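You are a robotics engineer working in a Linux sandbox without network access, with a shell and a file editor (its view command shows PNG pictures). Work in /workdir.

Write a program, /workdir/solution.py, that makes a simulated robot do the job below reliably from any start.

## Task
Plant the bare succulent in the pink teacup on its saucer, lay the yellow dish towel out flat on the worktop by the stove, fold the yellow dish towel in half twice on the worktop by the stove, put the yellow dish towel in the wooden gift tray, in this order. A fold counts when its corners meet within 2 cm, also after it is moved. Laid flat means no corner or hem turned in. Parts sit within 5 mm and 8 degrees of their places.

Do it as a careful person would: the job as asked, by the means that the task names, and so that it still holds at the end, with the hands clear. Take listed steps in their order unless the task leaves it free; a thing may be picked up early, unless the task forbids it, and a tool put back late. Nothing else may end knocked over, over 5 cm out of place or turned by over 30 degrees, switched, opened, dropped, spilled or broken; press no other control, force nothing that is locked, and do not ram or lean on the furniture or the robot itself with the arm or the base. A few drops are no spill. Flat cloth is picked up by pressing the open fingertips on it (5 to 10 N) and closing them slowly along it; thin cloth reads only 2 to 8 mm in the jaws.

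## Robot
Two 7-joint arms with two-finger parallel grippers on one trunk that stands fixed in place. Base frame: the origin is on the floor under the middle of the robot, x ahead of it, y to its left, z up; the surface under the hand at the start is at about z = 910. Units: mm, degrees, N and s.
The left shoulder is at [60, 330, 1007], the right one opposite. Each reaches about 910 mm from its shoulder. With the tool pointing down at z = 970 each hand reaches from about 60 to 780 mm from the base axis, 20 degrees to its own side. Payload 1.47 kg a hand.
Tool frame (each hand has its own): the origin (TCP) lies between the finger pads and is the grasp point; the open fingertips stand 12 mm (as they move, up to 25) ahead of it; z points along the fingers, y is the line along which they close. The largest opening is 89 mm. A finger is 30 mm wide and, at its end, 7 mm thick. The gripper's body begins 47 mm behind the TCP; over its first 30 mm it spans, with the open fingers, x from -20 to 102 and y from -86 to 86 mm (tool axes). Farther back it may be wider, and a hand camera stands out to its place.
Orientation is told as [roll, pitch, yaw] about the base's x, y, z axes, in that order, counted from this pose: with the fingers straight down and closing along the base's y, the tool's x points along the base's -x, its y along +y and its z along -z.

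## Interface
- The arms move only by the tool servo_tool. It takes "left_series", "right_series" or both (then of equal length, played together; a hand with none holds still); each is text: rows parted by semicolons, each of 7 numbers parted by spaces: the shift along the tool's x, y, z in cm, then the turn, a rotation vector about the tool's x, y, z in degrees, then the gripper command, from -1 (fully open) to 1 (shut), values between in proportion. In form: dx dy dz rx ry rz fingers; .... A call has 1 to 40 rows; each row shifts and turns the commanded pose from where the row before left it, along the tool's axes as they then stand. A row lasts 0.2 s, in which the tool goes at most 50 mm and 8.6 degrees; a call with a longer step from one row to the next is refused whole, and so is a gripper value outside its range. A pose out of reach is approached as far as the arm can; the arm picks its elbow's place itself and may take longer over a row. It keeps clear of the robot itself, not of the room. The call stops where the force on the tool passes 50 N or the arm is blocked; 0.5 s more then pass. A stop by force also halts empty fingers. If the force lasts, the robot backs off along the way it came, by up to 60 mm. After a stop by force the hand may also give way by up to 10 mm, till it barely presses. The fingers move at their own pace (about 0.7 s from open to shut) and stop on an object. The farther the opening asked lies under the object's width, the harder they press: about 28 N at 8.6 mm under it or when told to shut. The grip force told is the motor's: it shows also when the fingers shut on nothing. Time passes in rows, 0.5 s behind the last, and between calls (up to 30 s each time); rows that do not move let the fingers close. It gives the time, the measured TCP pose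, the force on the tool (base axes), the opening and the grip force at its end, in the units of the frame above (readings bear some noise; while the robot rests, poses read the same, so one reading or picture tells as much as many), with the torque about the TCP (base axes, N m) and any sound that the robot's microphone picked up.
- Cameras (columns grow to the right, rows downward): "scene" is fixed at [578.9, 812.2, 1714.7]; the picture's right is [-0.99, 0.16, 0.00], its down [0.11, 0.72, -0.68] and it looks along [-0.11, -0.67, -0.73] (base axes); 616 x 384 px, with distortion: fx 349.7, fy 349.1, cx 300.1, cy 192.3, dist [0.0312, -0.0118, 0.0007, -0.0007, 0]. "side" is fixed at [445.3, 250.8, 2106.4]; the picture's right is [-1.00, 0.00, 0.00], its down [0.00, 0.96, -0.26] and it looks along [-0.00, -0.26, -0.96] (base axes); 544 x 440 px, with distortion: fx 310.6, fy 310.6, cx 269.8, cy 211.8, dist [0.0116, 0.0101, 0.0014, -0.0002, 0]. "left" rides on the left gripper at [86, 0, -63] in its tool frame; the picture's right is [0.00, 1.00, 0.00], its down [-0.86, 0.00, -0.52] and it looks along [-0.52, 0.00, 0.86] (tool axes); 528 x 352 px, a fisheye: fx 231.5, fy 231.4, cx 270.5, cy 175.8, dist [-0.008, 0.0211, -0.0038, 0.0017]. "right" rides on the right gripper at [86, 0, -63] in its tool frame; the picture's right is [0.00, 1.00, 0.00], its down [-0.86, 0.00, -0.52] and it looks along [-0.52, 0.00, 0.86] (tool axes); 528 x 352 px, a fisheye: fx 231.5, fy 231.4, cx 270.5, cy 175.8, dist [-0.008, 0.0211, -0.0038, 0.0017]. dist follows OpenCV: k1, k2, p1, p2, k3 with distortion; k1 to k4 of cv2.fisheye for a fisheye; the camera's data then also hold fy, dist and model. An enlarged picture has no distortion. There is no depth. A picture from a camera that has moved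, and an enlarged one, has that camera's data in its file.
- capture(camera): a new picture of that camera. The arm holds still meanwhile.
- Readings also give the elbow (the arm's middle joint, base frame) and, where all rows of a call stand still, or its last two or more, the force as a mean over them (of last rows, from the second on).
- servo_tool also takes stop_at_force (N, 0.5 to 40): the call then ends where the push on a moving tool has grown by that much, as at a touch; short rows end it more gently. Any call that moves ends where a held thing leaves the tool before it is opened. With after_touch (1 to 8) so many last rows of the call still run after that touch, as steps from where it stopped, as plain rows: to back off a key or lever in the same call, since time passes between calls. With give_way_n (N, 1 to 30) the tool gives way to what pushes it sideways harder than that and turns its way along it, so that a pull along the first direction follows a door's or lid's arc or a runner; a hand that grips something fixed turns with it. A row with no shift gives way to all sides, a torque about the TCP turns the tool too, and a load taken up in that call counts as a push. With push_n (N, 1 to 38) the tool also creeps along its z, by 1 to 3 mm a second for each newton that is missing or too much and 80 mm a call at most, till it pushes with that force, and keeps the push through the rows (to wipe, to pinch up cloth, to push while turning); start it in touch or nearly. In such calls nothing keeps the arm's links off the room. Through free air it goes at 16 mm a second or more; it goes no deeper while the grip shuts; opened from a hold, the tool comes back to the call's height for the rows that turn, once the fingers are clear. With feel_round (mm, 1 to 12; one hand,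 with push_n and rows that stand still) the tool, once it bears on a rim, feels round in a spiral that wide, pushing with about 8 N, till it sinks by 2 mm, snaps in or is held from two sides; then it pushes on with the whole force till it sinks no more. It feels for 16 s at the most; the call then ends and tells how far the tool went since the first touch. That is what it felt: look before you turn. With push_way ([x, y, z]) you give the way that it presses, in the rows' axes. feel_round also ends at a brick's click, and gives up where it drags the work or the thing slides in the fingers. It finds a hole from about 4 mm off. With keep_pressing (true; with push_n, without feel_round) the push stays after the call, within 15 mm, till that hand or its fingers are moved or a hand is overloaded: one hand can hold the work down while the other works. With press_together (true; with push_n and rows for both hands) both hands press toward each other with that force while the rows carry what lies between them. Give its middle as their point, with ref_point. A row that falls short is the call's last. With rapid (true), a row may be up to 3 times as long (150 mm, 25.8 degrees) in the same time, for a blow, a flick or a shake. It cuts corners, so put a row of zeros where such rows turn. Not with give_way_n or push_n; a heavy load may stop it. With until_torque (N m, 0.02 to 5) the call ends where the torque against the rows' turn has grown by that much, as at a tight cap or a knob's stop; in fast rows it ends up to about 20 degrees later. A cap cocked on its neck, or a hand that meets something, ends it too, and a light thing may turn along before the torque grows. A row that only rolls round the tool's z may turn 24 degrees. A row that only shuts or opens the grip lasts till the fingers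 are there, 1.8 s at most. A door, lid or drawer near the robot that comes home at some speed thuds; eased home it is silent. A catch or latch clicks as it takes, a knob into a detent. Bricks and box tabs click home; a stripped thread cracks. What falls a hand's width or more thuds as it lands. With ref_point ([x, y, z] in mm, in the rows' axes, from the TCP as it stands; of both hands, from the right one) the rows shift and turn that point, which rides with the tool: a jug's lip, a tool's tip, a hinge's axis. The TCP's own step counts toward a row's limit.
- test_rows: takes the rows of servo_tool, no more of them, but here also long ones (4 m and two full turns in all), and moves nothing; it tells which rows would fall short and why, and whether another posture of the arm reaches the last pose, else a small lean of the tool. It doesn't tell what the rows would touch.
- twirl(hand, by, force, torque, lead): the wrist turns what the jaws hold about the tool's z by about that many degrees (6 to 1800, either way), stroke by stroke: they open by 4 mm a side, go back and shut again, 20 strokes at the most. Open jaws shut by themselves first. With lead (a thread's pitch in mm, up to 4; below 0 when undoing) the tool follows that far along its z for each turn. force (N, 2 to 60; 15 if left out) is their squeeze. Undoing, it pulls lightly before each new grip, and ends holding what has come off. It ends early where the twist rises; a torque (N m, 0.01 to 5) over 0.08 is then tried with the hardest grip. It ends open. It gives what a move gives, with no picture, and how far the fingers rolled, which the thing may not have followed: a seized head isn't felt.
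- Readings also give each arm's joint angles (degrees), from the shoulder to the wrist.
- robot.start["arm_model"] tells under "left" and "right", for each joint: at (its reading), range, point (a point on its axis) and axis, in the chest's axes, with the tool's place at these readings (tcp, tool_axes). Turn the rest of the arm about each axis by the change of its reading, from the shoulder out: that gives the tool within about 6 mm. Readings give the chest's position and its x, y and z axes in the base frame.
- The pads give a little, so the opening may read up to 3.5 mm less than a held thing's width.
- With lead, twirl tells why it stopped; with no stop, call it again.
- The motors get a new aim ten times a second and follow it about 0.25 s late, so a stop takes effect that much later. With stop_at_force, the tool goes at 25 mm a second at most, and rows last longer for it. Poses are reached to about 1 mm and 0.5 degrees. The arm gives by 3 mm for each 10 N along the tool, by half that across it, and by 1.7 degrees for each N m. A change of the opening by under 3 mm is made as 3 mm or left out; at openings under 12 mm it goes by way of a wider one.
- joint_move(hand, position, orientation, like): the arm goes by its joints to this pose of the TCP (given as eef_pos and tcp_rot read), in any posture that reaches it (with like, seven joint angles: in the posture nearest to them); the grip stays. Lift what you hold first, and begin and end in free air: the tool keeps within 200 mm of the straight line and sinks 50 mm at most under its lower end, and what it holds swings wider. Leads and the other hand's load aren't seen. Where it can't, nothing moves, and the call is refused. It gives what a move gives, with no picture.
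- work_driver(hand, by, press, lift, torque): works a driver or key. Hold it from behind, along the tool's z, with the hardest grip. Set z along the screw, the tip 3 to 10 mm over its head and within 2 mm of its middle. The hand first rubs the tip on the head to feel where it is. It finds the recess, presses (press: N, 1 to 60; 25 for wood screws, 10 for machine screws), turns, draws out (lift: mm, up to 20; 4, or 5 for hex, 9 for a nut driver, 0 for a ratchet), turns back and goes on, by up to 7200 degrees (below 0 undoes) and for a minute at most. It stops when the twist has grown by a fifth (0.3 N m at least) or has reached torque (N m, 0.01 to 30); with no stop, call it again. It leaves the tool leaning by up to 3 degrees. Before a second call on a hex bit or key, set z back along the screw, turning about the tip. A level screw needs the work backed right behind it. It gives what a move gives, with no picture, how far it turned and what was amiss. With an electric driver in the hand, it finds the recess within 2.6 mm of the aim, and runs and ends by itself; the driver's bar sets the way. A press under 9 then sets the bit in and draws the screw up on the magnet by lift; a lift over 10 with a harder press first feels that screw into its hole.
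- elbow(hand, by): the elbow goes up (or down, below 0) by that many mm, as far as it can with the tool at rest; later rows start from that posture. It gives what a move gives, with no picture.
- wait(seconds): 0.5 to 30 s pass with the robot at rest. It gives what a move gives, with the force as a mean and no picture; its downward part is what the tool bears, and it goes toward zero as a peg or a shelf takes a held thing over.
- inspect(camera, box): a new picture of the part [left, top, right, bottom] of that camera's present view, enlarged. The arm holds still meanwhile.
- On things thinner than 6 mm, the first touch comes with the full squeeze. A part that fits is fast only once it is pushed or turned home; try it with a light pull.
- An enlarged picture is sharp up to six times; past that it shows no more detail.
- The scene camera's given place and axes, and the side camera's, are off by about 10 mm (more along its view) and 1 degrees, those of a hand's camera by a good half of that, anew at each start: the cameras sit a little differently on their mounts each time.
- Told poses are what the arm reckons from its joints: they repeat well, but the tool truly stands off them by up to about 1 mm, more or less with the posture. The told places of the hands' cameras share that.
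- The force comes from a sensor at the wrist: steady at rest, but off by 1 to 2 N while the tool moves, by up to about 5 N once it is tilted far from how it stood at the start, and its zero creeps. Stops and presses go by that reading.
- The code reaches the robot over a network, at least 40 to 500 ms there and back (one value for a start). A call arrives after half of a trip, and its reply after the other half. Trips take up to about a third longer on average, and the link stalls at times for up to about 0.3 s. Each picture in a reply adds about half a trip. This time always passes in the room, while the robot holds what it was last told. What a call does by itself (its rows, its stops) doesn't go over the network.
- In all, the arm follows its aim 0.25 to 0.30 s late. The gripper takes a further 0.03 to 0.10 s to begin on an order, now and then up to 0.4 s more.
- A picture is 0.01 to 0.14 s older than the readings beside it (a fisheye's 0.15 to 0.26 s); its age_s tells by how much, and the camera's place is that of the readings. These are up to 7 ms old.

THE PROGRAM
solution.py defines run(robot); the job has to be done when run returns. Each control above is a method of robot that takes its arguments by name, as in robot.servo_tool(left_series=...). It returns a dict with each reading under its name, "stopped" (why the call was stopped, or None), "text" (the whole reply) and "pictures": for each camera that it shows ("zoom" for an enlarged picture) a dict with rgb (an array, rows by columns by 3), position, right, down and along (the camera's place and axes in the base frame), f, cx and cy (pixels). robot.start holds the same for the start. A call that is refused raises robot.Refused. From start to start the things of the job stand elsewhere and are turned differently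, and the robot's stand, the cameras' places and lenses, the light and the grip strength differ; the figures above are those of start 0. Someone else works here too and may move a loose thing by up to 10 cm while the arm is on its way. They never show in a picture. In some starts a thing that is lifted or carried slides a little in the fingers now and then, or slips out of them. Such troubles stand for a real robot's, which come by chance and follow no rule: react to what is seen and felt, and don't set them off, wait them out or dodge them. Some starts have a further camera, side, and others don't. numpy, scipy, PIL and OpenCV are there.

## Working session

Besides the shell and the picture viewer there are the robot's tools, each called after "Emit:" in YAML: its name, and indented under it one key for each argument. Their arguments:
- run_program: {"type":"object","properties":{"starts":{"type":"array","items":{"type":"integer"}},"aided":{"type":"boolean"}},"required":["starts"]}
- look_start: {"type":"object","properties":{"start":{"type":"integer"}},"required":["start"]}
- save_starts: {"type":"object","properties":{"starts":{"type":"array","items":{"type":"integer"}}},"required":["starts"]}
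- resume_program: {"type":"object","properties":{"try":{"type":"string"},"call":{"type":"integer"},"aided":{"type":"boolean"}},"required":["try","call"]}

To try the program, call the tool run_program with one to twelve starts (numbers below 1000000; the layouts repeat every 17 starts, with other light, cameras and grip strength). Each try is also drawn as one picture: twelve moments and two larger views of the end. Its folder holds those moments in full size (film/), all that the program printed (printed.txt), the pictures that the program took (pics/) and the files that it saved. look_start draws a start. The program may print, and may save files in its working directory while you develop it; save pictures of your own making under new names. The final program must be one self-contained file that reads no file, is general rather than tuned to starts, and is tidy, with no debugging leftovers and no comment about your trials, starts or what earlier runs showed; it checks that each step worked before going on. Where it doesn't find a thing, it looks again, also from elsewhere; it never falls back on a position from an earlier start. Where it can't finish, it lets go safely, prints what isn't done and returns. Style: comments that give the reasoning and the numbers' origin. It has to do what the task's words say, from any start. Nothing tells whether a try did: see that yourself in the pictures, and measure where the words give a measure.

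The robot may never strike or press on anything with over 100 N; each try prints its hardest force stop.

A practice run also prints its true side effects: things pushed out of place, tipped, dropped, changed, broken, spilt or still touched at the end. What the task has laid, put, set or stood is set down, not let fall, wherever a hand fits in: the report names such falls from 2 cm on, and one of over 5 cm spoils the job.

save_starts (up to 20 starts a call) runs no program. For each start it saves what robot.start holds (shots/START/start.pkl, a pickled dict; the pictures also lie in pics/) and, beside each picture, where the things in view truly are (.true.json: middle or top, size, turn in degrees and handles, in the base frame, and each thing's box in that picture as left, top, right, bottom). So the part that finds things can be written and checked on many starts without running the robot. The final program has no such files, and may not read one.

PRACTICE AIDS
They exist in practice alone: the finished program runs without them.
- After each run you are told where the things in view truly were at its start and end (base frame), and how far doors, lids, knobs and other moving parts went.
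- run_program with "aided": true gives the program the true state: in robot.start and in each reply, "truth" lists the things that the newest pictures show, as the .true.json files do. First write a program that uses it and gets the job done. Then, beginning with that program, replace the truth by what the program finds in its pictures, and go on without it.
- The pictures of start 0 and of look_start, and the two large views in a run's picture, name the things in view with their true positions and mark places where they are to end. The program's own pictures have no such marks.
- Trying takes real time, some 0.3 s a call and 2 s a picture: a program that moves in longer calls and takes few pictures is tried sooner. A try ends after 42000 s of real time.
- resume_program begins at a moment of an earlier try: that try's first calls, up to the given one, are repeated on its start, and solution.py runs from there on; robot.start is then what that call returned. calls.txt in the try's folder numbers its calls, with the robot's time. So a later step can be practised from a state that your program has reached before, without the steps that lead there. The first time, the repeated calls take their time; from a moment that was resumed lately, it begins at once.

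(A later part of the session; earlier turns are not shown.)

```bash
cd /workdir && cat src/c_eyes.py src/d_cloth.py
```

```text
CAMERA = np.array([86.0, 0.0, -63.0])    # a hand's camera in its tool frame
SIGHT = np.array([-0.26, 0.0, 0.966])    # the middle of its free view, clear of the fingertips


def vantage(hand, target, yaw, height):
    """A pose whose camera looks at the target from this far above it: straight down if the
    arm reaches, else from as little toward the shoulder as it takes."""
    for pull in range(0, 600, 10):
        eye = target + at(pull * unit(SHOULDER[hand] - target[:2]), height)
        pose = Pose(eye, yaw)
        for _ in range(8):
            pose.lean += np.degrees(unit(target - eye) - pose.axes @ SIGHT)[:2]
        pose.p = eye - pose.axes @ CAMERA
        if stretch(hand, pose) < 620:
            break
    return pose.but(yaw=wrist_yaw(hand, pose.p, yaw))


class Eyes:
    """The hands' cameras, with their mounts and colour casts as measured on the worktop."""

    def __init__(self, arms):
        self.arms = arms
        self.mount = {hand: np.zeros(6) for hand in HANDS}
        self.cast = {hand: np.zeros(3) for hand in HANDS}
        self.front = self.wall = None  # the x of the worktop's front edge and of the wall behind it
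        self.worktop = None            # a sheet between the two, as wide as the hands reach

    def snap(self, hand, **options):
        picture = self.arms.call("capture", camera=hand)["pictures"][hand]
        return View(hand, picture, self.mount[hand], **options)

    def close_up(self, hand, target, radius):
        """An enlarged picture of what lies within this radius of the target."""
        wide = self.snap(hand)
        uv, _ = wide.pixel(target)
        half = max(30, wide.focal[0] * np.arctan2(radius, dist(target, wide.eye)))
        size = np.array(wide.rgb.shape[1::-1])
        uv = np.clip(uv, 30, size - 30)
        box = np.r_[np.maximum(uv - half, 0), np.minimum(uv + half, size)]
        reply = self.arms.call("inspect", camera=hand, box=[int(v) for v in box])
        return View(hand, reply["pictures"]["zoom"], self.mount[hand])

    def survey(self):
        """Three views from each hand, a quarter turn apart, which settle the mounts and show
        the whole worktop."""
        views = []
        for x, y, z, turn, lean in ((400, 330, 1270, 0, (0, 0)), (500, 250, 1240, 90, (12, 0)),
                                    (420, 270, 1230, 180, (0, 0))):
            self.arms.move({hand: Pose((x, SIDE[hand] * y, z), INWARD[hand] - SIDE[hand] * turn, lean)
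                            for hand in HANDS})
            self.arms.call("wait", seconds=0.5)
            views += [self.snap(hand) for hand in HANDS]
        self.mount = calibrate(views)
        views = [View(view.hand, view.picture, self.mount[view.hand]) for view in views]
        self.find_edges(views)
        sheet = Sheet((self.front + 10, -500), (self.wall - 10, 500), 4.0)
        for hand in HANDS:
            laid = [view.lay_out(sheet) for view in views if view.hand == hand]
            tone = np.log(np.vstack([rgb[seen] for rgb, seen in laid]) + 4.0)
            bare = tone[:, 1] < np.median(tone[:, 1])  # the darker half is worktop
            self.cast[hand] = np.median(tone[bare] - tone[bare, 1:2], axis=0)
        return views

    def find_edges(self, views):
        """Going away from the robot, the brightness peaks at the white trim of the worktop's front
        and steps up at the wall. Blur shifts these by 1.5 and 3 mm."""
        sheet = Sheet((80, -400), (950, 400), 1.0)
        layers = [self.tones(view, sheet) for view in views]
        profile = np.nanmedian(np.hstack([np.where(seen, light, np.nan) for light, _, _, seen in layers]), axis=1)
        x = sheet.xy[:, 0, 0]
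        self.front = x[np.argmin(ndimage.gaussian_filter1d(profile, 8, order=2) * (x < 400))] - 1.5
        self.wall = x[np.argmax(ndimage.gaussian_filter1d(profile, 3, order=1) * (x > self.front + 550))] - 3
        self.worktop = Sheet((self.front, -850), (self.wall, 800), 3.0)

    def tones(self, view, sheet, level=TABLE):
        """Layers of log brightness, red over green, and green over blue, with where they were
        seen. The colours count from the worktop's, which takes out light and camera."""
        rgb, seen = view.lay_out(sheet, level)
        tone = np.log(cv2.GaussianBlur(rgb.astype(np.float32), (0, 0), 0.8) + 4) - self.cast[view.hand]
        red, green, blue = np.moveaxis(tone.astype(np.float32), -1, 0)
        return green, red - green, green - blue, seen


def gap_to(mask, step):
    """Each cell's distance from the mask, mm."""
    return cv2.distanceTransform((~mask).astype(np.uint8), cv2.DIST_L2, cv2.DIST_MASK_PRECISE) * step


def closed(mask, radius, step):
    return gap_to(gap_to(mask, step) > radius, step) > radius - step


def opened(mask, radius, step):
    return ~closed(~mask, radius, step)


def largest(mask):
    labels, count = ndimage.label(mask)
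    return labels == 1 + np.argmax(np.bincount(labels.ravel(), minlength=2)[1:]) if count else mask


def outline(mask, sheet):
    """The mask's outer edge, anticlockwise from above, a point every 2 mm."""
    contours, _ = cv2.findContours(mask.astype(np.uint8), cv2.RETR_EXTERNAL, cv2.CHAIN_APPROX_NONE)
    ring = sheet.point(max(contours, key=len)[:, 0, ::-1])
    ring = ndimage.gaussian_filter1d(ring, 1.0, axis=0, mode="wrap")
    if cv2.contourArea(ring.astype(np.float32), True) < 0:
        ring = ring[::-1]
    ring = np.vstack([ring, ring[:1]])
    run = np.r_[0, np.cumsum(np.linalg.norm(np.diff(ring, axis=0), axis=1))]
    return np.array([np.interp(np.arange(0, run[-1], 2.0), run, v) for v in ring.T]).T


class Tip:
    """A pointed place of the towel's outline. Its two hems leave it along the headings
    hems[0] and hems[1]; the cloth lies anticlockwise from the first."""

    def __init__(self, xy, hems):
        self.xy, self.hems = np.array(xy, float), tuple(hems)
        self.angle = (hems[1] - hems[0]) % 360
        self.inward = hems[0] + self.angle / 2
        self.square = 72 < self.angle < 108  # as a corner of the cloth is, unless it is folded


class Cloth:
    """The towel's outline in one view, laid out on a sheet at the given level."""

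    def __init__(self, eyes, view, sheet, level=TABLE + 2):
        self.sheet, self.view, self.level, step = sheet, view, level, sheet.step
        light, red, yellow, self.seen = eyes.tones(view, sheet, level)
        # The checks measure about 1 in green over blue and 0.1 in red over green; the tray's
        # wood has 0.25 and 0.13. Red is the first to be overexposed, and then tells nothing.
        washed = light > np.log(225)
        checks = self.seen & (yellow - 2 * red > 0.3) & (yellow > 0.45) & ((red > -0.15) | washed)
        checks = ndimage.binary_opening(checks, iterations=max(1, round(1.5 / step)))
        away = gap_to(checks, step)
        # The bands between them, and along some hems, are 14 mm wide, no darker than the
        # checks, less red than wood and warmer than glare; the worktop is half as bright.
        blur = lambda layer: cv2.GaussianBlur(layer.astype(np.float32), (0, 0), 12 / step)
        shade = blur(light * checks) / np.maximum(blur(checks), 1e-6)
        shade = np.maximum(shade, np.sum(light * checks) / max(checks.sum(), 1) - 0.15)
        glaring = shade > np.log(205)
        bands = (light > shade - np.where(glaring, 0.12, 0.3)) & (yellow - 3 * red > 0.03)
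        bands &= (yellow + red > -0.13) | washed & glaring
        # The worktop's front has a white trim, from which only a band's tint of 0.28 tells it.
        body = closed(checks | bands & (yellow > 0.15) & (away < 16), 9, step)
        bands &= (sheet.xy[..., 0] > eyes.front + 20) & (away < 22)
        # The marble's white veins are narrower than a band with the checks behind it.
        body |= opened(ndimage.binary_fill_holes(closed(body | bands, 1.5 * step, step)), 7, step)
        body = ndimage.binary_opening(body & self.seen, iterations=max(1, round(1.5 / step)))
        self.mask = ndimage.binary_fill_holes(largest(closed(body, 4, step)))
        self.area = self.mask.sum() * step ** 2
        self.yellow, self.found = yellow, self.area > 2000  # a few checks at least
        self.ring = outline(self.mask, sheet) if self.found else np.zeros((0, 2))

    def tips(self):
        """The outline's corners of under 130 degrees that lie well inside the view."""
        ring, found = self.ring, []
        if len(ring) < 60:
            return found
        ahead, behind = np.roll(ring, -14, 0) - ring, np.roll(ring, 14, 0) - ring
        angle = np.degrees(np.arctan2(*behind.T[::-1]) - np.arctan2(*ahead.T[::-1])) % 360
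        clear = self.sheet.read(gap_to(~np.pad(self.seen[1:-1, 1:-1], 1), self.sheet.step), ring) > 5
        for i in np.flatnonzero((angle == ndimage.minimum_filter1d(angle, 21, mode="wrap"))
                                & (angle < 130) & clear):
            lines = []
            for sign in (1, -1):
                arm = ring[(i + sign * np.arange(3, 26)) % len(ring)]
                along = np.linalg.svd(arm - arm.mean(0))[2][0]
                lines.append((arm.mean(0), along * np.sign(along @ (arm[-1] - arm[0]))))
            (p, u), (q, v) = lines
            meet = p + u * np.linalg.lstsq(np.c_[u, -v], q - p, rcond=None)[0][0]
            found.append(Tip(meet if dist(meet, ring[i]) < 8 else ring[i], (heading(u), heading(v))))
        return found

    def weave(self, xy, radius):
        """The heading of the pattern's bands round a place, to a quarter turn."""
        near = np.linalg.norm(self.sheet.xy - xy, axis=-1) < radius
        near &= gap_to(~self.mask, self.sheet.step) > 4
        gx, gy = np.gradient(cv2.GaussianBlur(self.yellow, (0, 0), 1.5 / self.sheet.step))
        slope = (gx + 1j * gy)[near]
        return float(np.degrees(np.angle(np.sum(slope ** 4 / (np.abs(slope) ** 2 + 1e-12)))) / 4)


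class Patch:
    """The four-sided figure that fits the towel's outline, its corners anticlockwise. flaw is
    how far its border strays from the outline: a turned-in corner or a flap shows there."""

    def __init__(self, cloth):
        ring = cloth.ring
        box = cv2.boxPoints(cv2.minAreaRect(ring.astype(np.float32))).astype(float)
        box = box[np.argsort([heading(p - box.mean(0)) for p in box])]
        lines = []
        for a, b in zip(box, np.roll(box, -1, 0)):
            u, length = unit(b - a), dist(a, b)
            along, inside = (ring - a) @ u, (ring - a) @ (-u[1], u[0])
            marks = np.linspace(0.15, 0.85, 15) * length
            edge = [inside[np.abs(along - mark) < 4].min() for mark in marks]
            slope, offset = theilslopes(edge, marks)[:2]
            lines.append((a + offset * np.array([-u[1], u[0]]), u + slope * np.array([-u[1], u[0]])))
        self.corners = np.array([p + u * np.linalg.solve(np.c_[u, -v], q - p)[0]
                                 for (p, u), (q, v) in zip(np.roll(lines, 1, 0), lines)])
        self.centre = self.corners.mean(0)
        self.edges = np.roll(self.corners, -1, 0) - self.corners
        self.sides = np.linalg.norm(self.edges, axis=1)
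        border = self.corners + np.linspace(0, 1, 120)[:, None, None] * self.edges
        self.flaw = cdist(border.reshape(-1, 2), ring).min(1).max()
        # The side that faces the robot, whether it is a long one, and the turn that squares it.
        front = np.argmin(self.edges[:, 1] / self.sides)
        self.crosswise = self.sides[front] + self.sides[front - 2] > self.sides.sum() / 2
        self.slant = wrap(-90 - heading(self.edges[front]))
        self.hems = [self.hem(ring, i) for i in np.roll(range(4), -front)]

    def hem(self, ring, i):
        """A side's ends, left and right as seen from outside. Where more than a small corner is
        missing, it ends where the outline leaves it."""
        a, u = self.corners[i], unit(self.edges[i])
        along, inside = (ring - a) @ u, np.abs((ring - a) @ (-u[1], u[0]))
        along = along[inside < inside.min() + 20]
        return np.array([corner if cdist([corner], ring).min() < 32 else a + end * u
                         for corner, end in ((a, along.min()), (a + self.edges[i], along.max()))])
```

```bash
cd /workdir && cat src/e_things.py src/f_towel.py
```

```text
def pink(light, red, yellow):
    """The glaze measures 0.2 in red and -0.18 in yellow; nothing else here has both."""
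    return np.minimum(red, -yellow) / 0.16


def leaf(light, red, yellow):
    """The rosette measures about -0.3 in red. Grey things reach -0.13, and the garden things
    nearby are far bluer or yellower."""
    return np.minimum((-red - 0.12) / 0.12, (0.45 - np.abs(yellow)) / 0.1)


def soil(light, red, yellow):
    """The root ball measures 0.5 darker than the worktop and 0.13 in red; shade is not red."""
    return np.minimum(np.minimum((np.median(light) - light) / 0.35, red / 0.1), (yellow + 0.05) / 0.08)


def wood(light, red, yellow):
    """The tray measures 0.07 and more in red and 0.13 and more in yellow, but is not as purely
    yellow as the towel."""
    return np.minimum(np.minimum(red / 0.07, yellow / 0.14), (0.4 + 2 * red - yellow) / 0.15)


class Thing:
    """A rigid thing, known by its colour and by its outline at one height over its foot: a
    circle (half is its radius) or a rectangle (half its length and width)."""

    def __init__(self, name, colour, height, half):
        self.name, self.colour, self.height, self.half = name, colour, height, np.atleast_1d(half)
        self.xy, self.heading, self.foot = None, 0.0, TABLE

    def outside(self, offsets, degrees):
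        """How far these offsets from its middle lie outside the outline."""
        if len(self.half) == 1:
            return np.linalg.norm(offsets, axis=-1) - self.half[0]
        return (np.abs(offsets @ np.c_[way(degrees), way(degrees + 90)]) - self.half).max(-1)

    def fit(self, layer, sheet, headings):
        """Where the outline best parts the layer's high values inside from low ones outside."""
        band = 4 * sheet.step
        cells = int((np.linalg.norm(self.half) + 2 * band) / sheet.step)
        offsets = Sheet.around((0, 0), cells * sheet.step, sheet.step).xy
        found = []
        for degrees in headings:
            edge = self.outside(offsets, degrees) / band
            kernel = -edge * np.exp(-edge ** 2 * 2)
            kernel /= 2 * np.where(edge < 0, kernel[edge < 0].sum(), -kernel[edge > 0].sum())
            score = cv2.filter2D(layer.astype(np.float32), -1, kernel, borderType=cv2.BORDER_CONSTANT)
            cell = np.unravel_index(score.argmax(), score.shape)
            found.append((score[cell], sheet.point(cell), degrees))
        return max(found, key=lambda match: match[0])

    def layer(self, eyes, views, sheet, level):
        """1 where the views show its colour, -1 where they don't, 0 where they show nothing."""
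        total, count = 0.0, 0
        for view in views:
            *tones, seen = eyes.tones(view, sheet, level)
            total, count = total + seen * (2 * np.clip(self.colour(*tones), 0, 1) - 1), count + seen
        return total / np.maximum(count, 1)

    def spot(self, eyes, views, sheet):
        """Notes where the views show it; False if under a third of its outline is to be seen."""
        layer = self.layer(eyes, views, sheet, self.foot + self.height)
        score, xy, degrees = self.fit(layer, sheet, [0] if len(self.half) == 1 else range(-90, 90, 4))
        if len(self.half) == 2:
            score, xy, degrees = self.fit(layer, sheet, degrees + np.arange(-3, 3.1, 0.5))
        if score > 0.35:
            self.xy, self.heading = xy, degrees
        return score > 0.35


def sweep(eyes):
    """Views of the whole worktop from other places than the survey's, one by one."""
    for hand, y in (("right", -300), ("right", -620), ("left", 0), ("left", 300), ("left", 560)):
        for x, yaw in ((640, 180), (380, INWARD[hand])):
            eyes.arms.travel({hand: vantage(hand, at((x, y), TABLE), yaw, 420),
                              OTHER[hand]: parked(OTHER[hand])})
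            yield eyes.snap(hand)


def find(eyes, thing, views=()):
    """Finds the thing in these views, or else looks for it all over the worktop."""
    if views and thing.spot(eyes, views, eyes.worktop):
        return
    if not any(thing.spot(eyes, [view], eyes.worktop) for view in sweep(eyes)):
        raise Failed(f"the {thing.name} was not found")


def clutter(eyes, views):
    """The worktop's cells that no view shows as bare: its tones stay within about 0.1."""
    bare = np.zeros(eyes.worktop.shape, bool)
    for view in views:
        light, red, yellow, seen = eyes.tones(view, eyes.worktop, TABLE + 10)
        odd = np.maximum(np.hypot(red, yellow) / 0.16, (light - np.median(light[seen])) / 0.7)
        bare |= seen & (cv2.GaussianBlur(np.minimum(odd, 2), (0, 0), 1.0) < 1)
    return ndimage.binary_opening(~bare)


LONG, SHORT = 450.0, 315.0  # the towel's sides, measured on its outline


def tips_ahead(width):
    """How far the fingertips stand ahead of the TCP at this opening (the fingers swing on
    links); felt by touching the worktop."""
    return np.interp(width, [0, 20, 40, 50, 60, 76, 89], [24.3, 24.8, 23.6, 22.5, 20.7, 16.7, 11.8])


class Pinch:
    """Where and how the jaws gather the cloth. steady is the level direction toward the
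    finger that is to stay in place, so that the rest of the towel is not dragged along."""

    def __init__(self, xy, yaw, width, inward, steady=(0.0, 0.0)):
        self.xy, self.yaw, self.width = np.array(xy, float), yaw, width
        self.inward, self.steady = inward, np.array(steady, float)

    @classmethod
    def across(cls, tip, depth=18.0, width=46.0):
        """Closes across the tip: it takes up least cloth, but some tips only buckle downward."""
        return cls(tip.xy + depth * way(tip.inward), tip.inward, width, tip.inward)

    @classmethod
    def deep(cls, tip):
        return cls.across(tip, 30, 80)

    @classmethod
    def along(cls, tip, hem):
        """Closes along a hem, from just outside the corner to 60 mm in, the fingers' 30 mm
        wholly on the cloth: that raises a pleat at any corner."""
        u, normal = way(tip.hems[hem]), tip.hems[hem] + (-90 if hem else 90)
        return cls(tip.xy + 25 * u + 15 * way(normal), normal, 70.0, tip.inward, u)


class Unfolder:
    """Opens the towel out on the strip of worktop straight ahead, where both hands reach."""

    def __init__(self, arms, eyes):
        self.arms, self.eyes = arms, eyes
        self.others = {}                  # the things beside that strip, and the berth that each needs
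        self.xy = np.array([510.0, 0.0])  # where to look for the towel first: the strip's middle
        self.held = {}                    # per holding hand: the corner's inward heading, from the yaw
        self.thinnest = 0.0               # the least opening at which the jaws have all their layers

    @property
    def front(self):
        return self.eyes.front

    def look(self, hand, xy, half, height):
        target = at(xy, TABLE)
        self.arms.travel({hand: vantage(hand, target, INWARD[hand], height)})
        return Cloth(self.eyes, self.eyes.close_up(hand, target, half), Sheet.around(xy, half, 1.0))

    def overview(self, half=300):
        """The whole towel, seen from over its middle, wherever it lies."""
        self.arms.travel({"right": parked("right")})
        for _ in range(4):
            guess, cloth = self.xy, self.look("left", self.xy, half, 460)
            if not cloth.found:
                seen = (Cloth(self.eyes, view, self.eyes.worktop) for view in sweep(self.eyes))
                cloth = next((cloth for cloth in seen if cloth.found), None)
                if cloth is None:
                    raise Failed("the towel was not found")
                self.arms.travel({"right": parked("right")})
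            self.xy = cloth.sheet.xy[cloth.mask].mean(0)
            if dist(self.xy, guess) < 30:
                break
        return cloth

    def go(self, goals):
        if not self.arms.travel(goals):
            raise Again(self.arms.now["stopped"] or "a pose was out of reach")

    def holds(self, hand):
        # A pleat reads 2 mm and more in the jaws, a single layer a little over 1.
        return hand in self.held and self.arms.opening(hand) > 0.7

    def carry(self, goals, **options):
        """A move that ends the step if a hand loses the cloth or does not get near its goal."""
        arms = self.arms
        goals = {hand: [raised(hand, pose) for pose in poses] for hand, poses in goals.items()}
        arms.move(goals, **options)
        stopped = arms.now["stopped"]
        if not all(map(self.holds, self.held)):
            raise Again("the towel slipped out")
        if any(arms.opening(hand) < self.thinnest for hand in self.held):
            raise Again("a layer of the towel slipped out")
        if stopped and "stop_at_force" not in options:
            raise Again(stopped)
        if not stopped and any(dist(arms.place(hand), poses[-1].p) > 25 for hand, poses in goals.items()):
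            raise Again("a pose was out of reach")

    def through(self, *stations, **options):
        self.carry({hand: [poses[hand] for poses in stations] for hand in HANDS}, **options)

    def pinch(self, hand, pinch):
        """Pinches the cloth up and lifts it a little; True if the hand holds it."""
        arms = self.arms
        # Of the two ways round, the one that leaves the wrist room to face the other hand later.
        from_stop = SIDE[hand] * (heading(pinch.xy - SHOULDER[hand]) - pinch.yaw) % 360
        yaw = pinch.yaw + (0 if 20 < from_stop < 240 else 180)
        # The fingertips feel their way down from above the tray's rim, which is 40 mm high.
        pose = in_reach(hand, Pose(at(pinch.xy, TABLE + 50), wrist_yaw(hand, pinch.xy, yaw), width=pinch.width))
        above = pose.shifted(-tips_ahead(pinch.width) * pose.axes[:, 2])
        self.go({hand: above})
        if not arms.touch(hand, 60) or above.p[2] - arms.place(hand)[2] < 20:
            return False
        # The arm gives 3 mm for 10 N, so 2.2 mm below the touch presses with about 7 N.
        arms.move({hand: [arms.aim[hand].but(width=w).shifted(
            at(pinch.steady * (pinch.width - w) / 2, tips_ahead(w) - tips_ahead(pinch.width) - 2.2))
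            for w in pinch.width * np.r_[1, np.linspace(1, 0, 7)]]})
        arms.move({hand: arms.aim[hand].but(width=0).shifted(35 * UP)})
        if arms.opening(hand) > 1.7:
            self.held[hand], self.thinnest = wrap(pinch.inward - arms.aim[hand].yaw), 0.0
        else:
            self.release(hand)
        return hand in self.held

    def release(self, *hands, width=60.0):
        for hand in hands:
            self.held.pop(hand, None)
        self.arms.move({hand: self.arms.aim[hand].but(width=width) for hand in hands}, least_rows=2)

    def put_down(self):
        """Lays what still hangs from a hand back on the worktop, and parks the hands."""
        arms = self.arms
        holder = next(filter(self.holds, HANDS), None)
        free = [hand for hand in HANDS if hand != holder]
        self.release(*free)
        arms.travel({hand: parked(hand) for hand in free})
        if holder:
            pose, y = arms.aim[holder].but(lean=(0, 0)), SIDE[holder] * 90
            path = [raised(holder, pose.but(p=p, yaw=yaw)) for p, yaw in (
                (at(pose.p, 1450), pose.yaw), ((420, -y, 1450), INWARD[holder]), ((450, y, 960), INWARD[holder]))]
            arms.move({holder: path})
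            self.release(holder)
            arms.travel({holder: parked(holder)})
            self.xy = np.array([440.0, 0.0])

    def take_tip(self, hand, near, *styles):
        """Looks closely at the tip near that place and pinches it, in each style in turn; gives
        the tip, or None."""
        for style in styles:
            tips = [tip for tip in self.look(hand, near, 100, 200).tips() if dist(tip.xy, near) < 60]
            if not tips:
                break
            tip = min(tips, key=lambda tip: dist(tip.xy, near))
            if self.pinch(hand, style(tip)):
                return tip
            near = tip.xy
        return None

    def take_heap(self, cloth):
        """One hand takes the place that sticks out farthest, which is at or near a corner."""
        hand = "left" if self.xy[1] > -160 else "right"
        self.arms.travel({OTHER[hand]: parked(OTHER[hand])})
        # The hand needs worktop under its fingers, and room for its body beside them.
        near, far = self.front + 25, self.eyes.wall - 120
        tips = [tip for tip in cloth.tips() if near < tip.xy[0] < far and abs(tip.xy[1]) < 250
                and dist(tip.xy, SHOULDER[hand]) > 250
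                and all(thing.outside(Pinch.across(tip).xy - thing.xy, thing.heading) > berth
                        for thing, berth in self.others.items())]
        tips.sort(key=lambda tip: 0.3 * (tip.angle + dist(tip.xy, SHOULDER[hand])) - dist(tip.xy, self.xy))
        middle = Pinch((np.clip(self.xy[0], near + 15, far), self.xy[1]), INWARD[hand], 80, 0)
        if not (any(self.take_tip(hand, tip.xy, Pinch.across, Pinch.deep) for tip in tips[:2])
                or self.pinch(hand, middle)):
            raise Again("the towel could not be picked up")
        self.held[hand] = 0.0  # a bunched grip has no way that it must face
        return hand

    def facing(self, hand, xy, inward):
        """The yaw that points the held corner's cloth this way, as far as the wrist allows."""
        out = heading(np.asarray(xy[:2]) - SHOULDER[hand])
        return float(np.clip(180 + wrap(inward - self.held[hand] - 180), out + 20, out + 340))

    def trail(self, holder):
        """Hangs the towel from one hand, lets it down beyond the worktop's front and draws it up
        over that edge, which combs its lowest corner out flat; gives that corner's place and the
        length that hung."""
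        arms, taker, side = self.arms, OTHER[holder], SIDE[holder]
        start = -side * 180
        hold = Pose((370, start, 1480), self.facing(holder, (370, start), INWARD[holder]), width=0)
        watch = Pose((330, start - side * 260, 1150), INWARD[taker], (0, side * 60))
        up = arms.aim[holder].but(p=at(arms.aim[holder].p, 1300), lean=(0, 0))
        self.carry({holder: [up, hold], taker: [parked(taker), watch]})
        hanging = Cloth(self.eyes, self.eyes.snap(taker), Sheet((120, 880), (620, 1450), 2.0, True), start)
        # Held near its middle, the towel ends above the camera's view, at half its diagonal.
        length = hold.p[2] - hanging.ring[:, 1].min() if hanging.found else 280.0
        over, u, low = np.array([self.front - 63, -side * 110]), way(side * 25), TABLE + max(length - 190, 80)
        station = lambda along, z: Pose(at(over + along * u, z), self.facing(holder, over, heading(-u)), width=0)
        self.carry({holder: [station(0, min(TABLE + length + 40, 1480)), station(0, low + 60), station(470, low)]})
        # With 190 mm to spare, the tip lies about 280 mm behind the hand.
        for along in (470, 530):
            cloth = self.look(taker, over + (along - 250) * u, 260, 400)
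            if not cloth.found:
                break
            tip = cloth.ring[np.argmin(cloth.ring @ u)]
            if tip[0] > self.front + 45:
                return tip, length
            self.carry({holder: [station(530, low + 40)]})
        raise Again("the towel's tip did not come up on the worktop")

    def abreast(self, x, z, span, facing=0.0, lean=0.0):
        """Both hands side by side. Each corner points at the other hand, turned by facing toward
        the robot; close together, the wrists clear each other only within 40 degrees of INWARD."""
        poses, most = {}, 40 if facing else 180
        for hand in HANDS:
            xy = (x, SIDE[hand] * span / 2)
            yaw = np.clip(self.facing(hand, xy, INWARD[hand] - SIDE[hand] * facing),
                          INWARD[hand] - most, INWARD[hand] + most)
            poses[hand] = in_reach(hand, Pose(at(xy, z), yaw, (lean, 0), 0), 0.0)
        return poses

    def tauten(self, x, z, least, most, facing=0.0):
        """Draws the hands apart till the cloth pulls; gives how far apart they are then."""
        self.through(self.abreast(x, z, least, facing))
        self.through(self.abreast(x, z, most, facing), stop_at_force=2.5)
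        return dist(self.arms.place("left"), self.arms.place("right"))

    def take_diagonal(self, cloth):
        """Hand over hand to two opposite corners: whatever the towel hangs by, its lowest point
        is a corner, and from a corner it is the opposite one. Gives the span between the hands."""
        holder = self.take_heap(cloth)
        for _ in range(4):
            taker = OTHER[holder]
            near, length = self.trail(holder)
            hem = 0 if taker == "right" else 1  # the one that keeps the wrist from its stops
            tip = self.take_tip(taker, near, lambda tip: Pinch.along(tip, hem) if tip.square else Pinch.across(tip),
                                lambda tip: Pinch.along(tip, 1 - hem))
            if not tip:
                continue
            span = self.tauten(470, 1250, max(length - 160, 220), 590)
            # The diagonal is 549 mm, of which each pinch takes up about 20. A tip that is not
            # square may be a fold beside the corner, so more is asked of it.
            if span > (495 if tip.square else 520):
                return span
            self.through(self.abreast(470, 1250, max(span - 100, 220)))
            self.release(holder)
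            holder = taker
        raise Again("two opposite corners were not found")

    def take_short_edge(self, span):
        """Lays the towel down doubled along its diagonal. Each free corner then sticks out as a
        tip, and shares a short edge with the nearer end; the upper flap's pair is taken."""
        self.through(self.abreast(560, 1170, span - 4), self.abreast(310, 960, span - 4))
        self.release("right")
        cloth = self.look("right", (470, 0), 280, 360)
        flaps = {}
        for hand in HANDS:
            end = (310, SIDE[hand] * span / 2)
            tips = [tip for tip in cloth.tips() if tip.xy[0] > 400 and 200 < dist(tip.xy, end) < 345]
            if tips:
                flaps[hand] = max(tips, key=lambda tip: tip.xy[0])
        if not flaps:
            raise Again("the doubled towel shows no corner")
        # The flaps' patterns lie 20 degrees apart, and where they overlap the upper one's shows.
        shown = cloth.weave((440, np.mean([tip.xy[1] for tip in flaps.values()]) * (len(flaps) - 1)), 40)
        keeper = min(flaps, key=lambda hand: abs(wrap(4 * (
            cloth.weave(flaps[hand].xy + 50 * way(flaps[hand].inward), 40) - shown))))
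        if keeper == "right":
            self.release("left")
            self.arms.travel({"left": parked("left")})
            ring = self.look("right", (320, -200), 170, 300).ring
            if not (len(ring) and self.take_tip("right", ring[ring[:, 1].argmin()], Pinch.across, Pinch.deep)):
                raise Again("the doubled towel's end could not be pinched")
        # Closing along the long hem, the jaws raise their pleat along the edge that is held, where
        # it pulls out again. Along the towel's side it would topple into a flap.
        hem = 1 - HANDS.index(keeper)
        if not self.take_tip(OTHER[keeper], flaps[keeper].xy, lambda tip: Pinch.along(tip, hem),
                             lambda tip: Pinch.along(tip, 1 - hem)):
            raise Again("a corner could not be pinched")

    def spread(self):
        """Lifts the short edge, lets the far hem hang past the worktop's front and draws the
        towel back up over that edge, which smooths it."""
        arms = self.arms
        self.through({hand: arms.aim[hand].shifted(120 * UP) for hand in HANDS})
        span = self.tauten(400, 1430, 190, 330, 45) - 4
        self.through(*[self.abreast(self.front + dx, z, span, 45, lean) for dx, z, lean in (
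            (-23, 1410, 30), (-38, 1240, 15), (132, 1150, 0), (362, 1000, 0), (474, 945, 0))], speed=180)
        self.release(*HANDS, width=70)
        arms.travel({hand: arms.aim[hand].but(p=at(arms.aim[hand].p, CRUISE)) for hand in HANDS})
        self.xy = np.array([self.front + 262, 0.0])

    def unfold(self, cloth):
        self.take_short_edge(self.take_diagonal(cloth))
        self.spread()
```

```bash
cd /workdir && cat src/g_fold.py src/i_tray.py src/j_main.py
```

```text
OVERHANG = 27.0  # of a hem past the worktop's front: more would droop out of the finger's way
DEPTH = 21.0     # of that hem in the jaws, whose pads end 6 mm short of the worktop
INSET = 25.0     # from the towel's side to a finger's middle
STAGGER = 4.5    # of the first fold's layers, which the outer one loses round the second fold
LIFT = 45.0      # of a fold's path over the line along which limp cloth would hang plumb


def turned(xy, about, degrees):
    cos, sin = way(degrees)
    return about + np.array([[cos, -sin], [sin, cos]]) @ (np.asarray(xy[:2]) - about)


def splay(hand, out):
    """The sideways lean of a hand this far out on its own side. It keeps the wrist, 250 mm behind
    the fingertips, from 85 to 150 mm out: clear of the other wrist and of its own shoulder."""
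    return np.array([0.0, SIDE[hand] * np.degrees((out - np.clip(out, 85, 150)) / 250)])


def on_pad(end, yaw, lean, width):
    """The leaning pose in which the lower finger's pad ends at this point."""
    pose = Pose(end, yaw, lean, width)
    _, across, along = pose.axes.T
    return pose.but(p=end - tips_ahead(width) * along + np.sign(across[2]) * width / 2 * across)


class Folder(Unfolder):
    """Smooths, folds and carries the opened towel. A pinch would leave a pleat and take one
    layer only, so from here on a hem is slid over the worktop's front and held by its faces."""

    def __init__(self, arms, eyes):
        super().__init__(arms, eyes)
        self.cloth = self.patch = None  # the newest overview, and the figure that fits it
        self.span = 0.0                 # between the hands on a hem
        self.lane = 0.0                 # the y at which it fits crosswise between tray and saucer
        self.smoothed = 0               # how often it has been laid anew or turned since it was unfolded
        self.relaid = 0                 # how often it has been laid anew since it was turned
        self.folds = 0                  # how many neat folds it was last seen to have

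    def measure(self, half=300):
        self.cloth = self.overview(half)
        self.patch = Patch(self.cloth)
        return self.patch

    def slide(self, poses, about, turn, goal):
        """Presses open fingertips on the towel and moves it as a whole: turned about a point,
        which goes to the goal. The layers hold on to each other better than to the worktop."""
        arms = self.arms
        self.go(poses)
        for hand in poses:
            arms.touch(hand, 40)
        pressed = {hand: arms.aim[hand].shifted(-3 * UP) for hand in poses}  # about 10 N
        arms.move({hand: [pose.but(p=at(turned(pose.p, about, turn * s) + s * (goal - about), pose.p[2]),
                                   yaw=pose.yaw + turn * s) for s in np.linspace(0, 1, 4)]
                   for hand, pose in pressed.items()}, speed=80, turn_rate=25)
        arms.move({hand: arms.aim[hand].shifted(50 * UP) for hand in poses})

    def turn_open(self, by):
        """Turns the open towel under both hands. Crosswise it lies close to the worktop's front,
        where its corners pass the tray and the saucer."""
        centre = self.patch.centre
        self.xy = np.array([self.front + 252, 0] if self.patch.crosswise else [self.front + 157, self.lane])
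        self.slide({hand: Pose(at(centre + SIDE[hand] * 110 * way(90 - by / 2), TABLE + 42),
                               INWARD[hand] - by / 2 - SIDE[hand] * 25) for hand in HANDS}, centre, by, self.xy)

    def turn_folded(self, by):
        """Turns the folded towel under one hand, unless a short side faces the robot already."""
        if self.patch.crosswise:
            self.xy = np.array([self.front + 212, 0.0])
            self.slide({"left": Pose(at(self.patch.centre, TABLE + 42), 180 - by / 2)}, self.patch.centre, by, self.xy)
            self.measure(230)

    @property
    def y(self):
        return self.lane if self.patch.crosswise else 0.0

    def overhang(self):
        """Slides the towel till its front hem sticks out over the worktop's front. The hem may be
        bowed, so it counts where the fingers will take it."""
        ends, inward, along = self.patch.hems[0], way(-self.patch.slant), way(90 - self.patch.slant)
        offsets = self.cloth.ring - ends[:, None]
        ends = ends + np.outer([(near[np.abs(near @ along) < INSET + 15] @ inward).min() for near in offsets], inward)
        middle, width, turn = ends.mean(0), dist(*ends), 90 - heading(ends[0] - ends[1])
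        out = np.clip(width / 2 - 45, 55, 140)
        self.slide({hand: Pose(at(turned(middle + (90, SIDE[hand] * out), middle, -turn), TABLE + 42),
                               INWARD[hand] - turn, splay(hand, out)) for hand in HANDS},
                   middle, turn, np.array([self.front - OVERHANG, self.y]))
        self.span = width - 2 * INSET

    def corner(self, hand, guess, sense):
        """The lying layer's corner on this hand's side, seen from where the hand stands: the near
        one (sense 1) or the far one (-1). It is told from its two edges, clear of the fingers."""
        view = self.eyes.close_up(hand, at(guess, TABLE), 90)
        cloth = Cloth(self.eyes, view, Sheet.around(guess, 100, 1.0))
        inward = np.array([sense, -SIDE[hand]])
        ring = cloth.ring * inward
        if not cloth.found:
            raise Again("a corner is not where it should be")
        corner = ring[np.argmin(ring.sum(1))]
        for axis, marks in ((0, (4, 8, 12, 16, 20)), (1, (28, 32, 36, 40, 44))):
            strips = [ring[np.abs(ring[:, 1 - axis] - corner[1 - axis] - mark) < 3, axis] for mark in marks]
            corner[axis] = np.median([strip.min() for strip in strips if len(strip)] or corner[axis])
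        return corner * inward

    def corners(self, x, sense=1):
        half = self.span / 2 + INSET
        corners = np.array([self.corner(hand, np.array([x, self.y + SIDE[hand] * half]), sense) for hand in HANDS])
        if abs(dist(*corners) - 2 * half) > 35 or np.abs(corners[:, 0] - x).max() > 60:
            raise Again("a corner is not where it should be")
        return corners

    def hem(self, xy, z, lean=35.0, skew=0.0, width=0.0):
        """Both hands on a hem whose middle is at xy, z above the worktop. The fingers lean along
        the heading skew, square to the hem. On a long hem the cameras ride on the inside, where
        they meet neither the shoulders nor the succulent."""
        poses = {}
        for hand in HANDS:
            end = at(xy + SIDE[hand] * self.span / 2 * way(skew + 90), TABLE + z)
            yaw = INWARD[OTHER[hand] if self.patch.crosswise else hand] + skew
            tilt = turned((lean, 0) + splay(hand, self.span / 2 + SIDE[hand] * self.y), np.zeros(2), skew)
            tilt = raised(hand, on_pad(end, yaw, tilt, width).shifted(10 * UP)).lean
            poses[hand] = on_pad(end, yaw, tilt, width)
        return poses

    def take_hem(self):
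        """Takes the overhanging hem at both corners."""
        arms, front = self.arms, self.front
        self.through(self.hem((front - 10, self.y), 120, width=OPEN))
        corners = self.corners(front - OVERHANG)
        if corners[:, 0].max() > front - 10:  # a drooping corner looks up to 15 mm shorter
            raise Again("the hem does not stick out far enough")
        y, self.span = corners[:, 1].mean(), dist(*corners) - 2 * INSET
        # The lower fingers go down outside the hem, in under it, and up with it.
        self.through(*[self.hem((front + dx, y), z, width=OPEN) for dx, z in ((-37, 20), (-37, -35), (-8, -35))])
        self.through(self.hem((front - 7, y), 7, width=OPEN), speed=60)
        self.through(*[self.hem((front - 7, y), 7, width=w) for w in (70, 52, 36, 22, 10, 0, 0)])
        # Two layers read 2.4 mm or more and four 4.3. One that drops out is hidden under the rest,
        # but takes 1 mm off the reading.
        self.held, self.thinnest = dict.fromkeys(HANDS, 0.0), (0.0, 2.2, 3.8)[self.folds]
        self.through(self.hem((front + 2, y), 70))
        # The corners slide inward on the rising fingers, so the hem is drawn straight again.
        before = dist(arms.place("left"), arms.place("right"))
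        self.span += 36
        self.through(self.hem((front + 2, y), 70), speed=9, stop_at_force=2.0)
        self.span += dist(arms.place("left"), arms.place("right")) - before - 36 - 5

    def comb(self, length, depth):
        """Hangs the towel beyond the worktop's front, so that its end is drawn up over that edge
        and lands flat instead of tucking under."""
        self.through(*[self.hem((self.front + dx, self.y), z, 20) for dx, z in
                       ((2, length + 15), (-48, length + 15), (-48, length - depth))], speed=170)

    def let_go(self, *steps):
        """Opens and draws the lower fingers out from under the hem, by hem()'s arguments."""
        self.held = {}
        self.through(*[self.hem(*step) for step in steps], speed=70)

    def lay_again(self):
        """Turns the towel end for end; what was turned in at the far end hangs free and falls flat."""
        length = SHORT if self.patch.crosswise else LONG
        far = self.front + length + 17
        low = 13 if self.patch.crosswise else 8  # splayed fingers need more height
        self.overhang()
        self.take_hem()
        self.comb(length - 20, 0.44 * length)
        self.through(*[self.hem((far - back * length, self.y), low + 2 + up * length, lean)
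                       for back, up, lean in ((0.74, 0.42, 20), (0.23, 0.13, 0), (0, 0, -8))], speed=140)
        self.let_go(*[((far + on, self.y), low + up, -8, 0, width) for on, up, width in
                      ((0, 2, 25), (0, 0, 50), (0, 0, 50), (40, 0, 50), (40, 72, 50))])
        self.xy = np.array([far + 12 - length / 2, self.y])

    def lay_hem(self, xy, z, lean, skew, back):
        self.let_go(*[(xy - by * way(skew), z + up, lean, skew, width) for by, up, width in
                      ((0, 0, 12), (0, 0, 24), (0, 0, 24), (back, 3, 24), (back + 5, 70, 24))])

    def whole_hems(self):
        """For the front, right, far and left side of a towel that is at least half open, whether it
        is as long as a hem. A flap along a neighbouring side takes 30 mm or more off it."""
        limits = np.roll([(SHORT - 23, SHORT + 30), (LONG - 50, LONG + 30)] * 2, int(self.patch.crosswise), 0)
        return [self.cloth.area > LONG * SHORT / 2 and low < dist(*hem) < high
                for hem, (low, high) in zip(self.patch.hems, limits)]

    def press_corners(self):
        """A corner that has been pinched may stay standing up, and the jaws would then fold it
        in. It is tipped over outward and pressed down; True if there was one."""
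        arms, pressed = self.arms, False
        for hand, end in zip(HANDS, self.patch.hems[0]):
            # Only from right above does a standing corner show as missing from the outline.
            arms.travel({OTHER[hand]: parked(OTHER[hand])})
            cloth = self.look(hand, end, 90, 250)
            if cloth.found and end[0] > self.front + 5 and 15 < cdist([end], cloth.ring).min() < 36:
                u = way(-self.patch.slant - SIDE[hand] * 45)
                yaw = wrist_yaw(hand, end, heading(u) - SIDE[hand] * 90)
                sweep = [Pose(at(end + along * u, TABLE + tips_ahead(0) + z), yaw, width=0)
                         for along, z in ((75, 40), (75, 12), (25, 13), (18, 7))]
                self.go({hand: sweep[0]})
                arms.move({hand: sweep[1:]}, speed=45)
                arms.touch(hand, 15)
                pressed = True
        arms.travel({"right": parked("right")})
        return pressed

    def is_flat(self):
        """Whether the outline is the towel's full rectangle, lengthwise. The least corner or hem
        that the cloth turns in takes 20 mm off it; the outline is good to about 5."""
        if self.measure().crosswise:
            return False
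        if self.whole_hems()[0] and self.press_corners():
            self.measure()
        sides = np.sort(self.patch.sides) - 5
        return self.patch.flaw < 12 and np.abs(sides - (SHORT, SHORT, LONG, LONG)).max() < 12

    def flatten(self):
        """Lays the towel anew by a whole hem, which is first turned to the front; a flap along a
        long side opens only when it hangs crosswise. A towel with no whole hem is unfolded."""
        front, right, far, left = self.whole_hems()
        enough = (1 if right and left else 2) if self.patch.crosswise else 3
        self.smoothed += 1
        if self.smoothed > 10 or not (front or right or far or left):
            self.smoothed = self.relaid = 0
            self.unfold(self.cloth)
        elif front and self.relaid < enough:
            self.relaid += 1
            self.lay_again()
        else:
            self.relaid = 0
            self.turn_open(90 if left and (self.patch.crosswise or not right) else -90)

    def lay_flat(self):
        persist(self.flatten, self.put_down, self.is_flat, tries=30)

    def has_folds(self, folds, slack=0.0):
        """Whether the outline is that of so many neat folds. Each layer adds about 3 mm to it.
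        Corners that miss by 20 mm along the last fold's way add 10 more, and sideways 20."""
        halved, whole = (LONG / 2, SHORT) if folds == 1 else (SHORT / 2, LONG / 2)
        excess = np.sort(self.patch.sides) - (halved, halved, whole, whole) - 3 * 2 ** folds
        return self.patch.flaw < 16 + slack and excess.min() > -22 and (excess - slack < (10, 10, 18, 18)).all()

    def fold(self):
        """Takes the front hem and lays its corners on the two that lie. The open towel's far end is
        too far for that, so it is first hung and trailed out, and the fold comes back toward the
        robot. The second fold goes straight over, which leaves the lying layers on each other."""
        self.turn_folded(90)
        self.overhang()
        self.take_hem()
        # x is where the lying corners will be, and sense the way from them to the crease.
        length, x, sense = (SHORT, self.front + 257, -1) if self.folds else (LONG, self.front + 87, 1)
        free, rise = length - DEPTH, length / 2 - DEPTH
        if not self.folds:
            self.comb(free, 60)
            self.through(self.hem((self.front - 48 + 0.5 * free, 0), 0.55 * free, 20),
                         self.hem((x + 0.8 * free, 0), 0.3 * free, 20), speed=140)
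        self.through(self.hem((x + sense * (length / 2 + 15), 0), rise - 15, 5 * sense), speed=140)
        ends = self.corners(x, sense) + (sense * (DEPTH + 3), 0)  # the outline is 3 mm too wide
        end, skew = ends.mean(0) - (0, 0 if self.folds else STAGGER), heading(ends[0] - ends[1]) - 90
        u = sense * way(skew)
        # The cloth bows out on its way down, and a crease stays where it first forms. On a lower
        # path it would form past the middle, and the upper half would drag the lower one along.
        self.through(*[self.hem(end + to_go * u, z, lean * sense, skew) for to_go, z, lean in
                       ((rise - LIFT / 2, rise + LIFT / 2, 5), (30, 30 + LIFT, 35), (0, 15, 45))], speed=100)
        self.lay_hem(end, 15, 45 * sense, skew, 45 * sense)
        self.xy = end + (length / 4 - 25) * u
        self.measure(230)
        if not self.has_folds(self.folds + 1):
            raise Again("the fold's corners do not meet")
        self.folds += 1

    def put_in(self, tray):
        """Hangs the twice folded towel by the edge that has its corners, and lays it in the tray
        from the far wall toward the near one."""
        self.turn_folded(-90)
        self.overhang()
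        self.arms.travel({"right": parked("right")})
        tray.slide_to(*LOADING)
        self.take_hem()
        self.folds = 0  # once it is over the tray, it can only be picked up as a heap
        free, u = LONG / 2 - DEPTH + 2, way(tray.heading)
        over = lambda along, z, lean: self.hem(tray.xy + along * u, z, lean, tray.heading)
        self.through(self.hem((300, 0), free + 70), over(135, free + 70, 35), speed=150)
        self.through(over(130, free + 20, 35), over(60, free - 30, 35), over(-45, 60, 28), over(-79, 25, 22), speed=100)
        self.lay_hem(tray.xy - 79 * u, 25, 22, tray.heading, 18)
        self.xy = tray.xy
        self.measure(230)
        # The tray's walls are 7 mm thick.
        if tray.outside(self.patch.corners - tray.xy, tray.heading).max() > -5:
            raise Again("the towel is not wholly in the tray")
        if not self.has_folds(2, slack=10):  # against the light wood the outline is less sure
            raise Again("the folds have come apart")


LOADING = np.array([470.0, 225.0]), 0.0  # the tray's place and heading at which both hands reach in


class Tray(Thing):
    """The gift tray. The left hand slides it by the middle of its right wall."""

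    def __init__(self, arms, eyes, views):
        super().__init__("gift tray", wood, 40, (160, 125))
        self.arms, self.eyes = arms, eyes
        find(eyes, self, views)
        self.look()
        self.home = self.xy, self.heading

    def look(self):
        for _ in range(3):
            guess = self.xy
            self.arms.travel({"left": vantage("left", at(guess, TABLE + 40), INWARD["left"], 430)})
            if not self.spot(self.eyes, [self.eyes.snap("left")], Sheet.around(guess, 330, 2.0)):
                find(self.eyes, self)
            if dist(self.xy, guess) < 40:
                break

    def on_rim(self, xy, degrees, height, width):
        """The fingertips at this height on both sides of the right wall, which is 7 mm thick."""
        return Pose(at(xy + 121 * way(degrees - 90), TABLE + height + tips_ahead(width)), 180 + degrees, width=width)

    def slide_to(self, xy, degrees):
        arms = self.arms

        def there():
            self.look()
            return dist(self.xy, xy) < 12 and abs(self.heading - degrees) < 5

        def slide():
            here = lambda height, width: self.on_rim(self.xy, self.heading, height, width)
            if not (arms.travel({"left": here(52, 36)}) and arms.move({"left": here(22, 36)}, stop_at_force=4)):
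                raise Again("the fingers did not get over the tray's wall")
            arms.move({"left": [here(22, width) for width in (18, 0, 0)]})
            if not 4 < arms.opening("left") < 14:
                raise Again("the tray's wall is not in the jaws")
            arms.move({"left": self.on_rim(xy, degrees, 22, 0)}, speed=100)
            self.xy = arms.place("left")[:2] + 121 * way(arms.aim["left"].yaw - 90)
            let_go()

        def let_go():
            pose = arms.aim["left"].but(width=26)
            arms.move({"left": [pose] * 3 + [pose.shifted(70 * UP)]}, speed=120)

        persist(slide, let_go, there, tries=4)

    def make_room(self, lane):
        """The towel needs the worktop up to half its length from its lane, and the left hand,
        which lays down the end of its diagonal, up to y = 350 in front of x = 420."""
        self.look()
        edge = lane + LONG / 2
        needed = np.array([(x, y) for x in range(200, 801, 20) for y in np.linspace(edge, 350 if x < 421 else edge, 8)])
        if self.outside(needed - self.xy, self.heading).min() < 0:
            self.slide_to(np.array([635.0, max(edge + 140, self.home[0][1])]), 0.0)


STEPS = ("plant the succulent in the teacup on its saucer", "lay the towel out flat",
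         "fold the towel in half twice", "put the towel in the gift tray",
         "slide the gift tray back to its place")


class Job:
    """The steps in their order, with a note of those that have been seen to hold."""

    def __init__(self, robot):
        self.arms = Arms(robot)
        self.eyes = Eyes(self.arms)
        self.towel = Folder(self.arms, self.eyes)
        self.planter = self.tray = None
        self.done = dict.fromkeys(STEPS, False)

    def plant(self):
        views = self.eyes.survey()
        self.arms.travel({"left": parked("left")})
        self.planter = Planter(self.arms, self.eyes, views)
        self.planter.make_room()
        self.planter.run()
        self.done[STEPS[0]] = True
        self.arms.travel({"right": parked("right")})
        self.tray = Tray(self.arms, self.eyes, views)
        # The hand's body passes over the tray's rim, but not over the succulent.
        self.towel.others = {self.tray: 45, self.planter.plant: 120}
        self.towel.lane = np.clip(self.planter.saucer.xy[1] + 65 + LONG / 2, -40, 10)

    def pack(self):
        """The towel's steps. After a mishap they go on from the folds that it still has."""
        towel = self.towel
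        self.tray.make_room(towel.lane)
        if towel.folds:
            towel.measure()
        if not (towel.folds and towel.has_folds(towel.folds)):
            towel.folds, self.done[STEPS[2]] = 0, False
            towel.lay_flat()
            self.done[STEPS[1]] = True
        while towel.folds < 2:
            towel.fold()
        self.done[STEPS[2]] = True
        towel.put_in(self.tray)
        self.done[STEPS[3]] = True

    def tray_back(self):
        self.tray.slide_to(*self.tray.home)
        self.done[STEPS[4]] = True

    def check_plant(self):
        """Someone may have touched it meanwhile. Within the task's 5 mm and the view's error it
        is left alone."""
        self.arms.travel({"left": parked("left")})
        if not self.planter.planted(6.0):
            self.done[STEPS[0]] = False
            self.planter.run()
            self.done[STEPS[0]] = True


def run(robot):
    job = Job(robot)

    def attempt(step):
        """Does a step, and lets go if it cannot be finished."""
        try:
            return step() or True
        except (Again, Failed, robot.Refused) as trouble:
            print("Stopped:", trouble)
            with suppress(robot.Refused):
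                if job.planter and job.planter.holding():
                    job.planter.let_go()
                job.towel.put_down()
            return False

    if attempt(job.plant):
        attempt(lambda: persist(job.pack, job.towel.put_down, tries=6))
        attempt(job.tray_back)
        attempt(job.check_plant)
        attempt(job.towel.put_down)
    missing = [step for step in STEPS if not job.done[step]]
    print("Not done: " + "; ".join(missing) if missing else "The job is done.")
```

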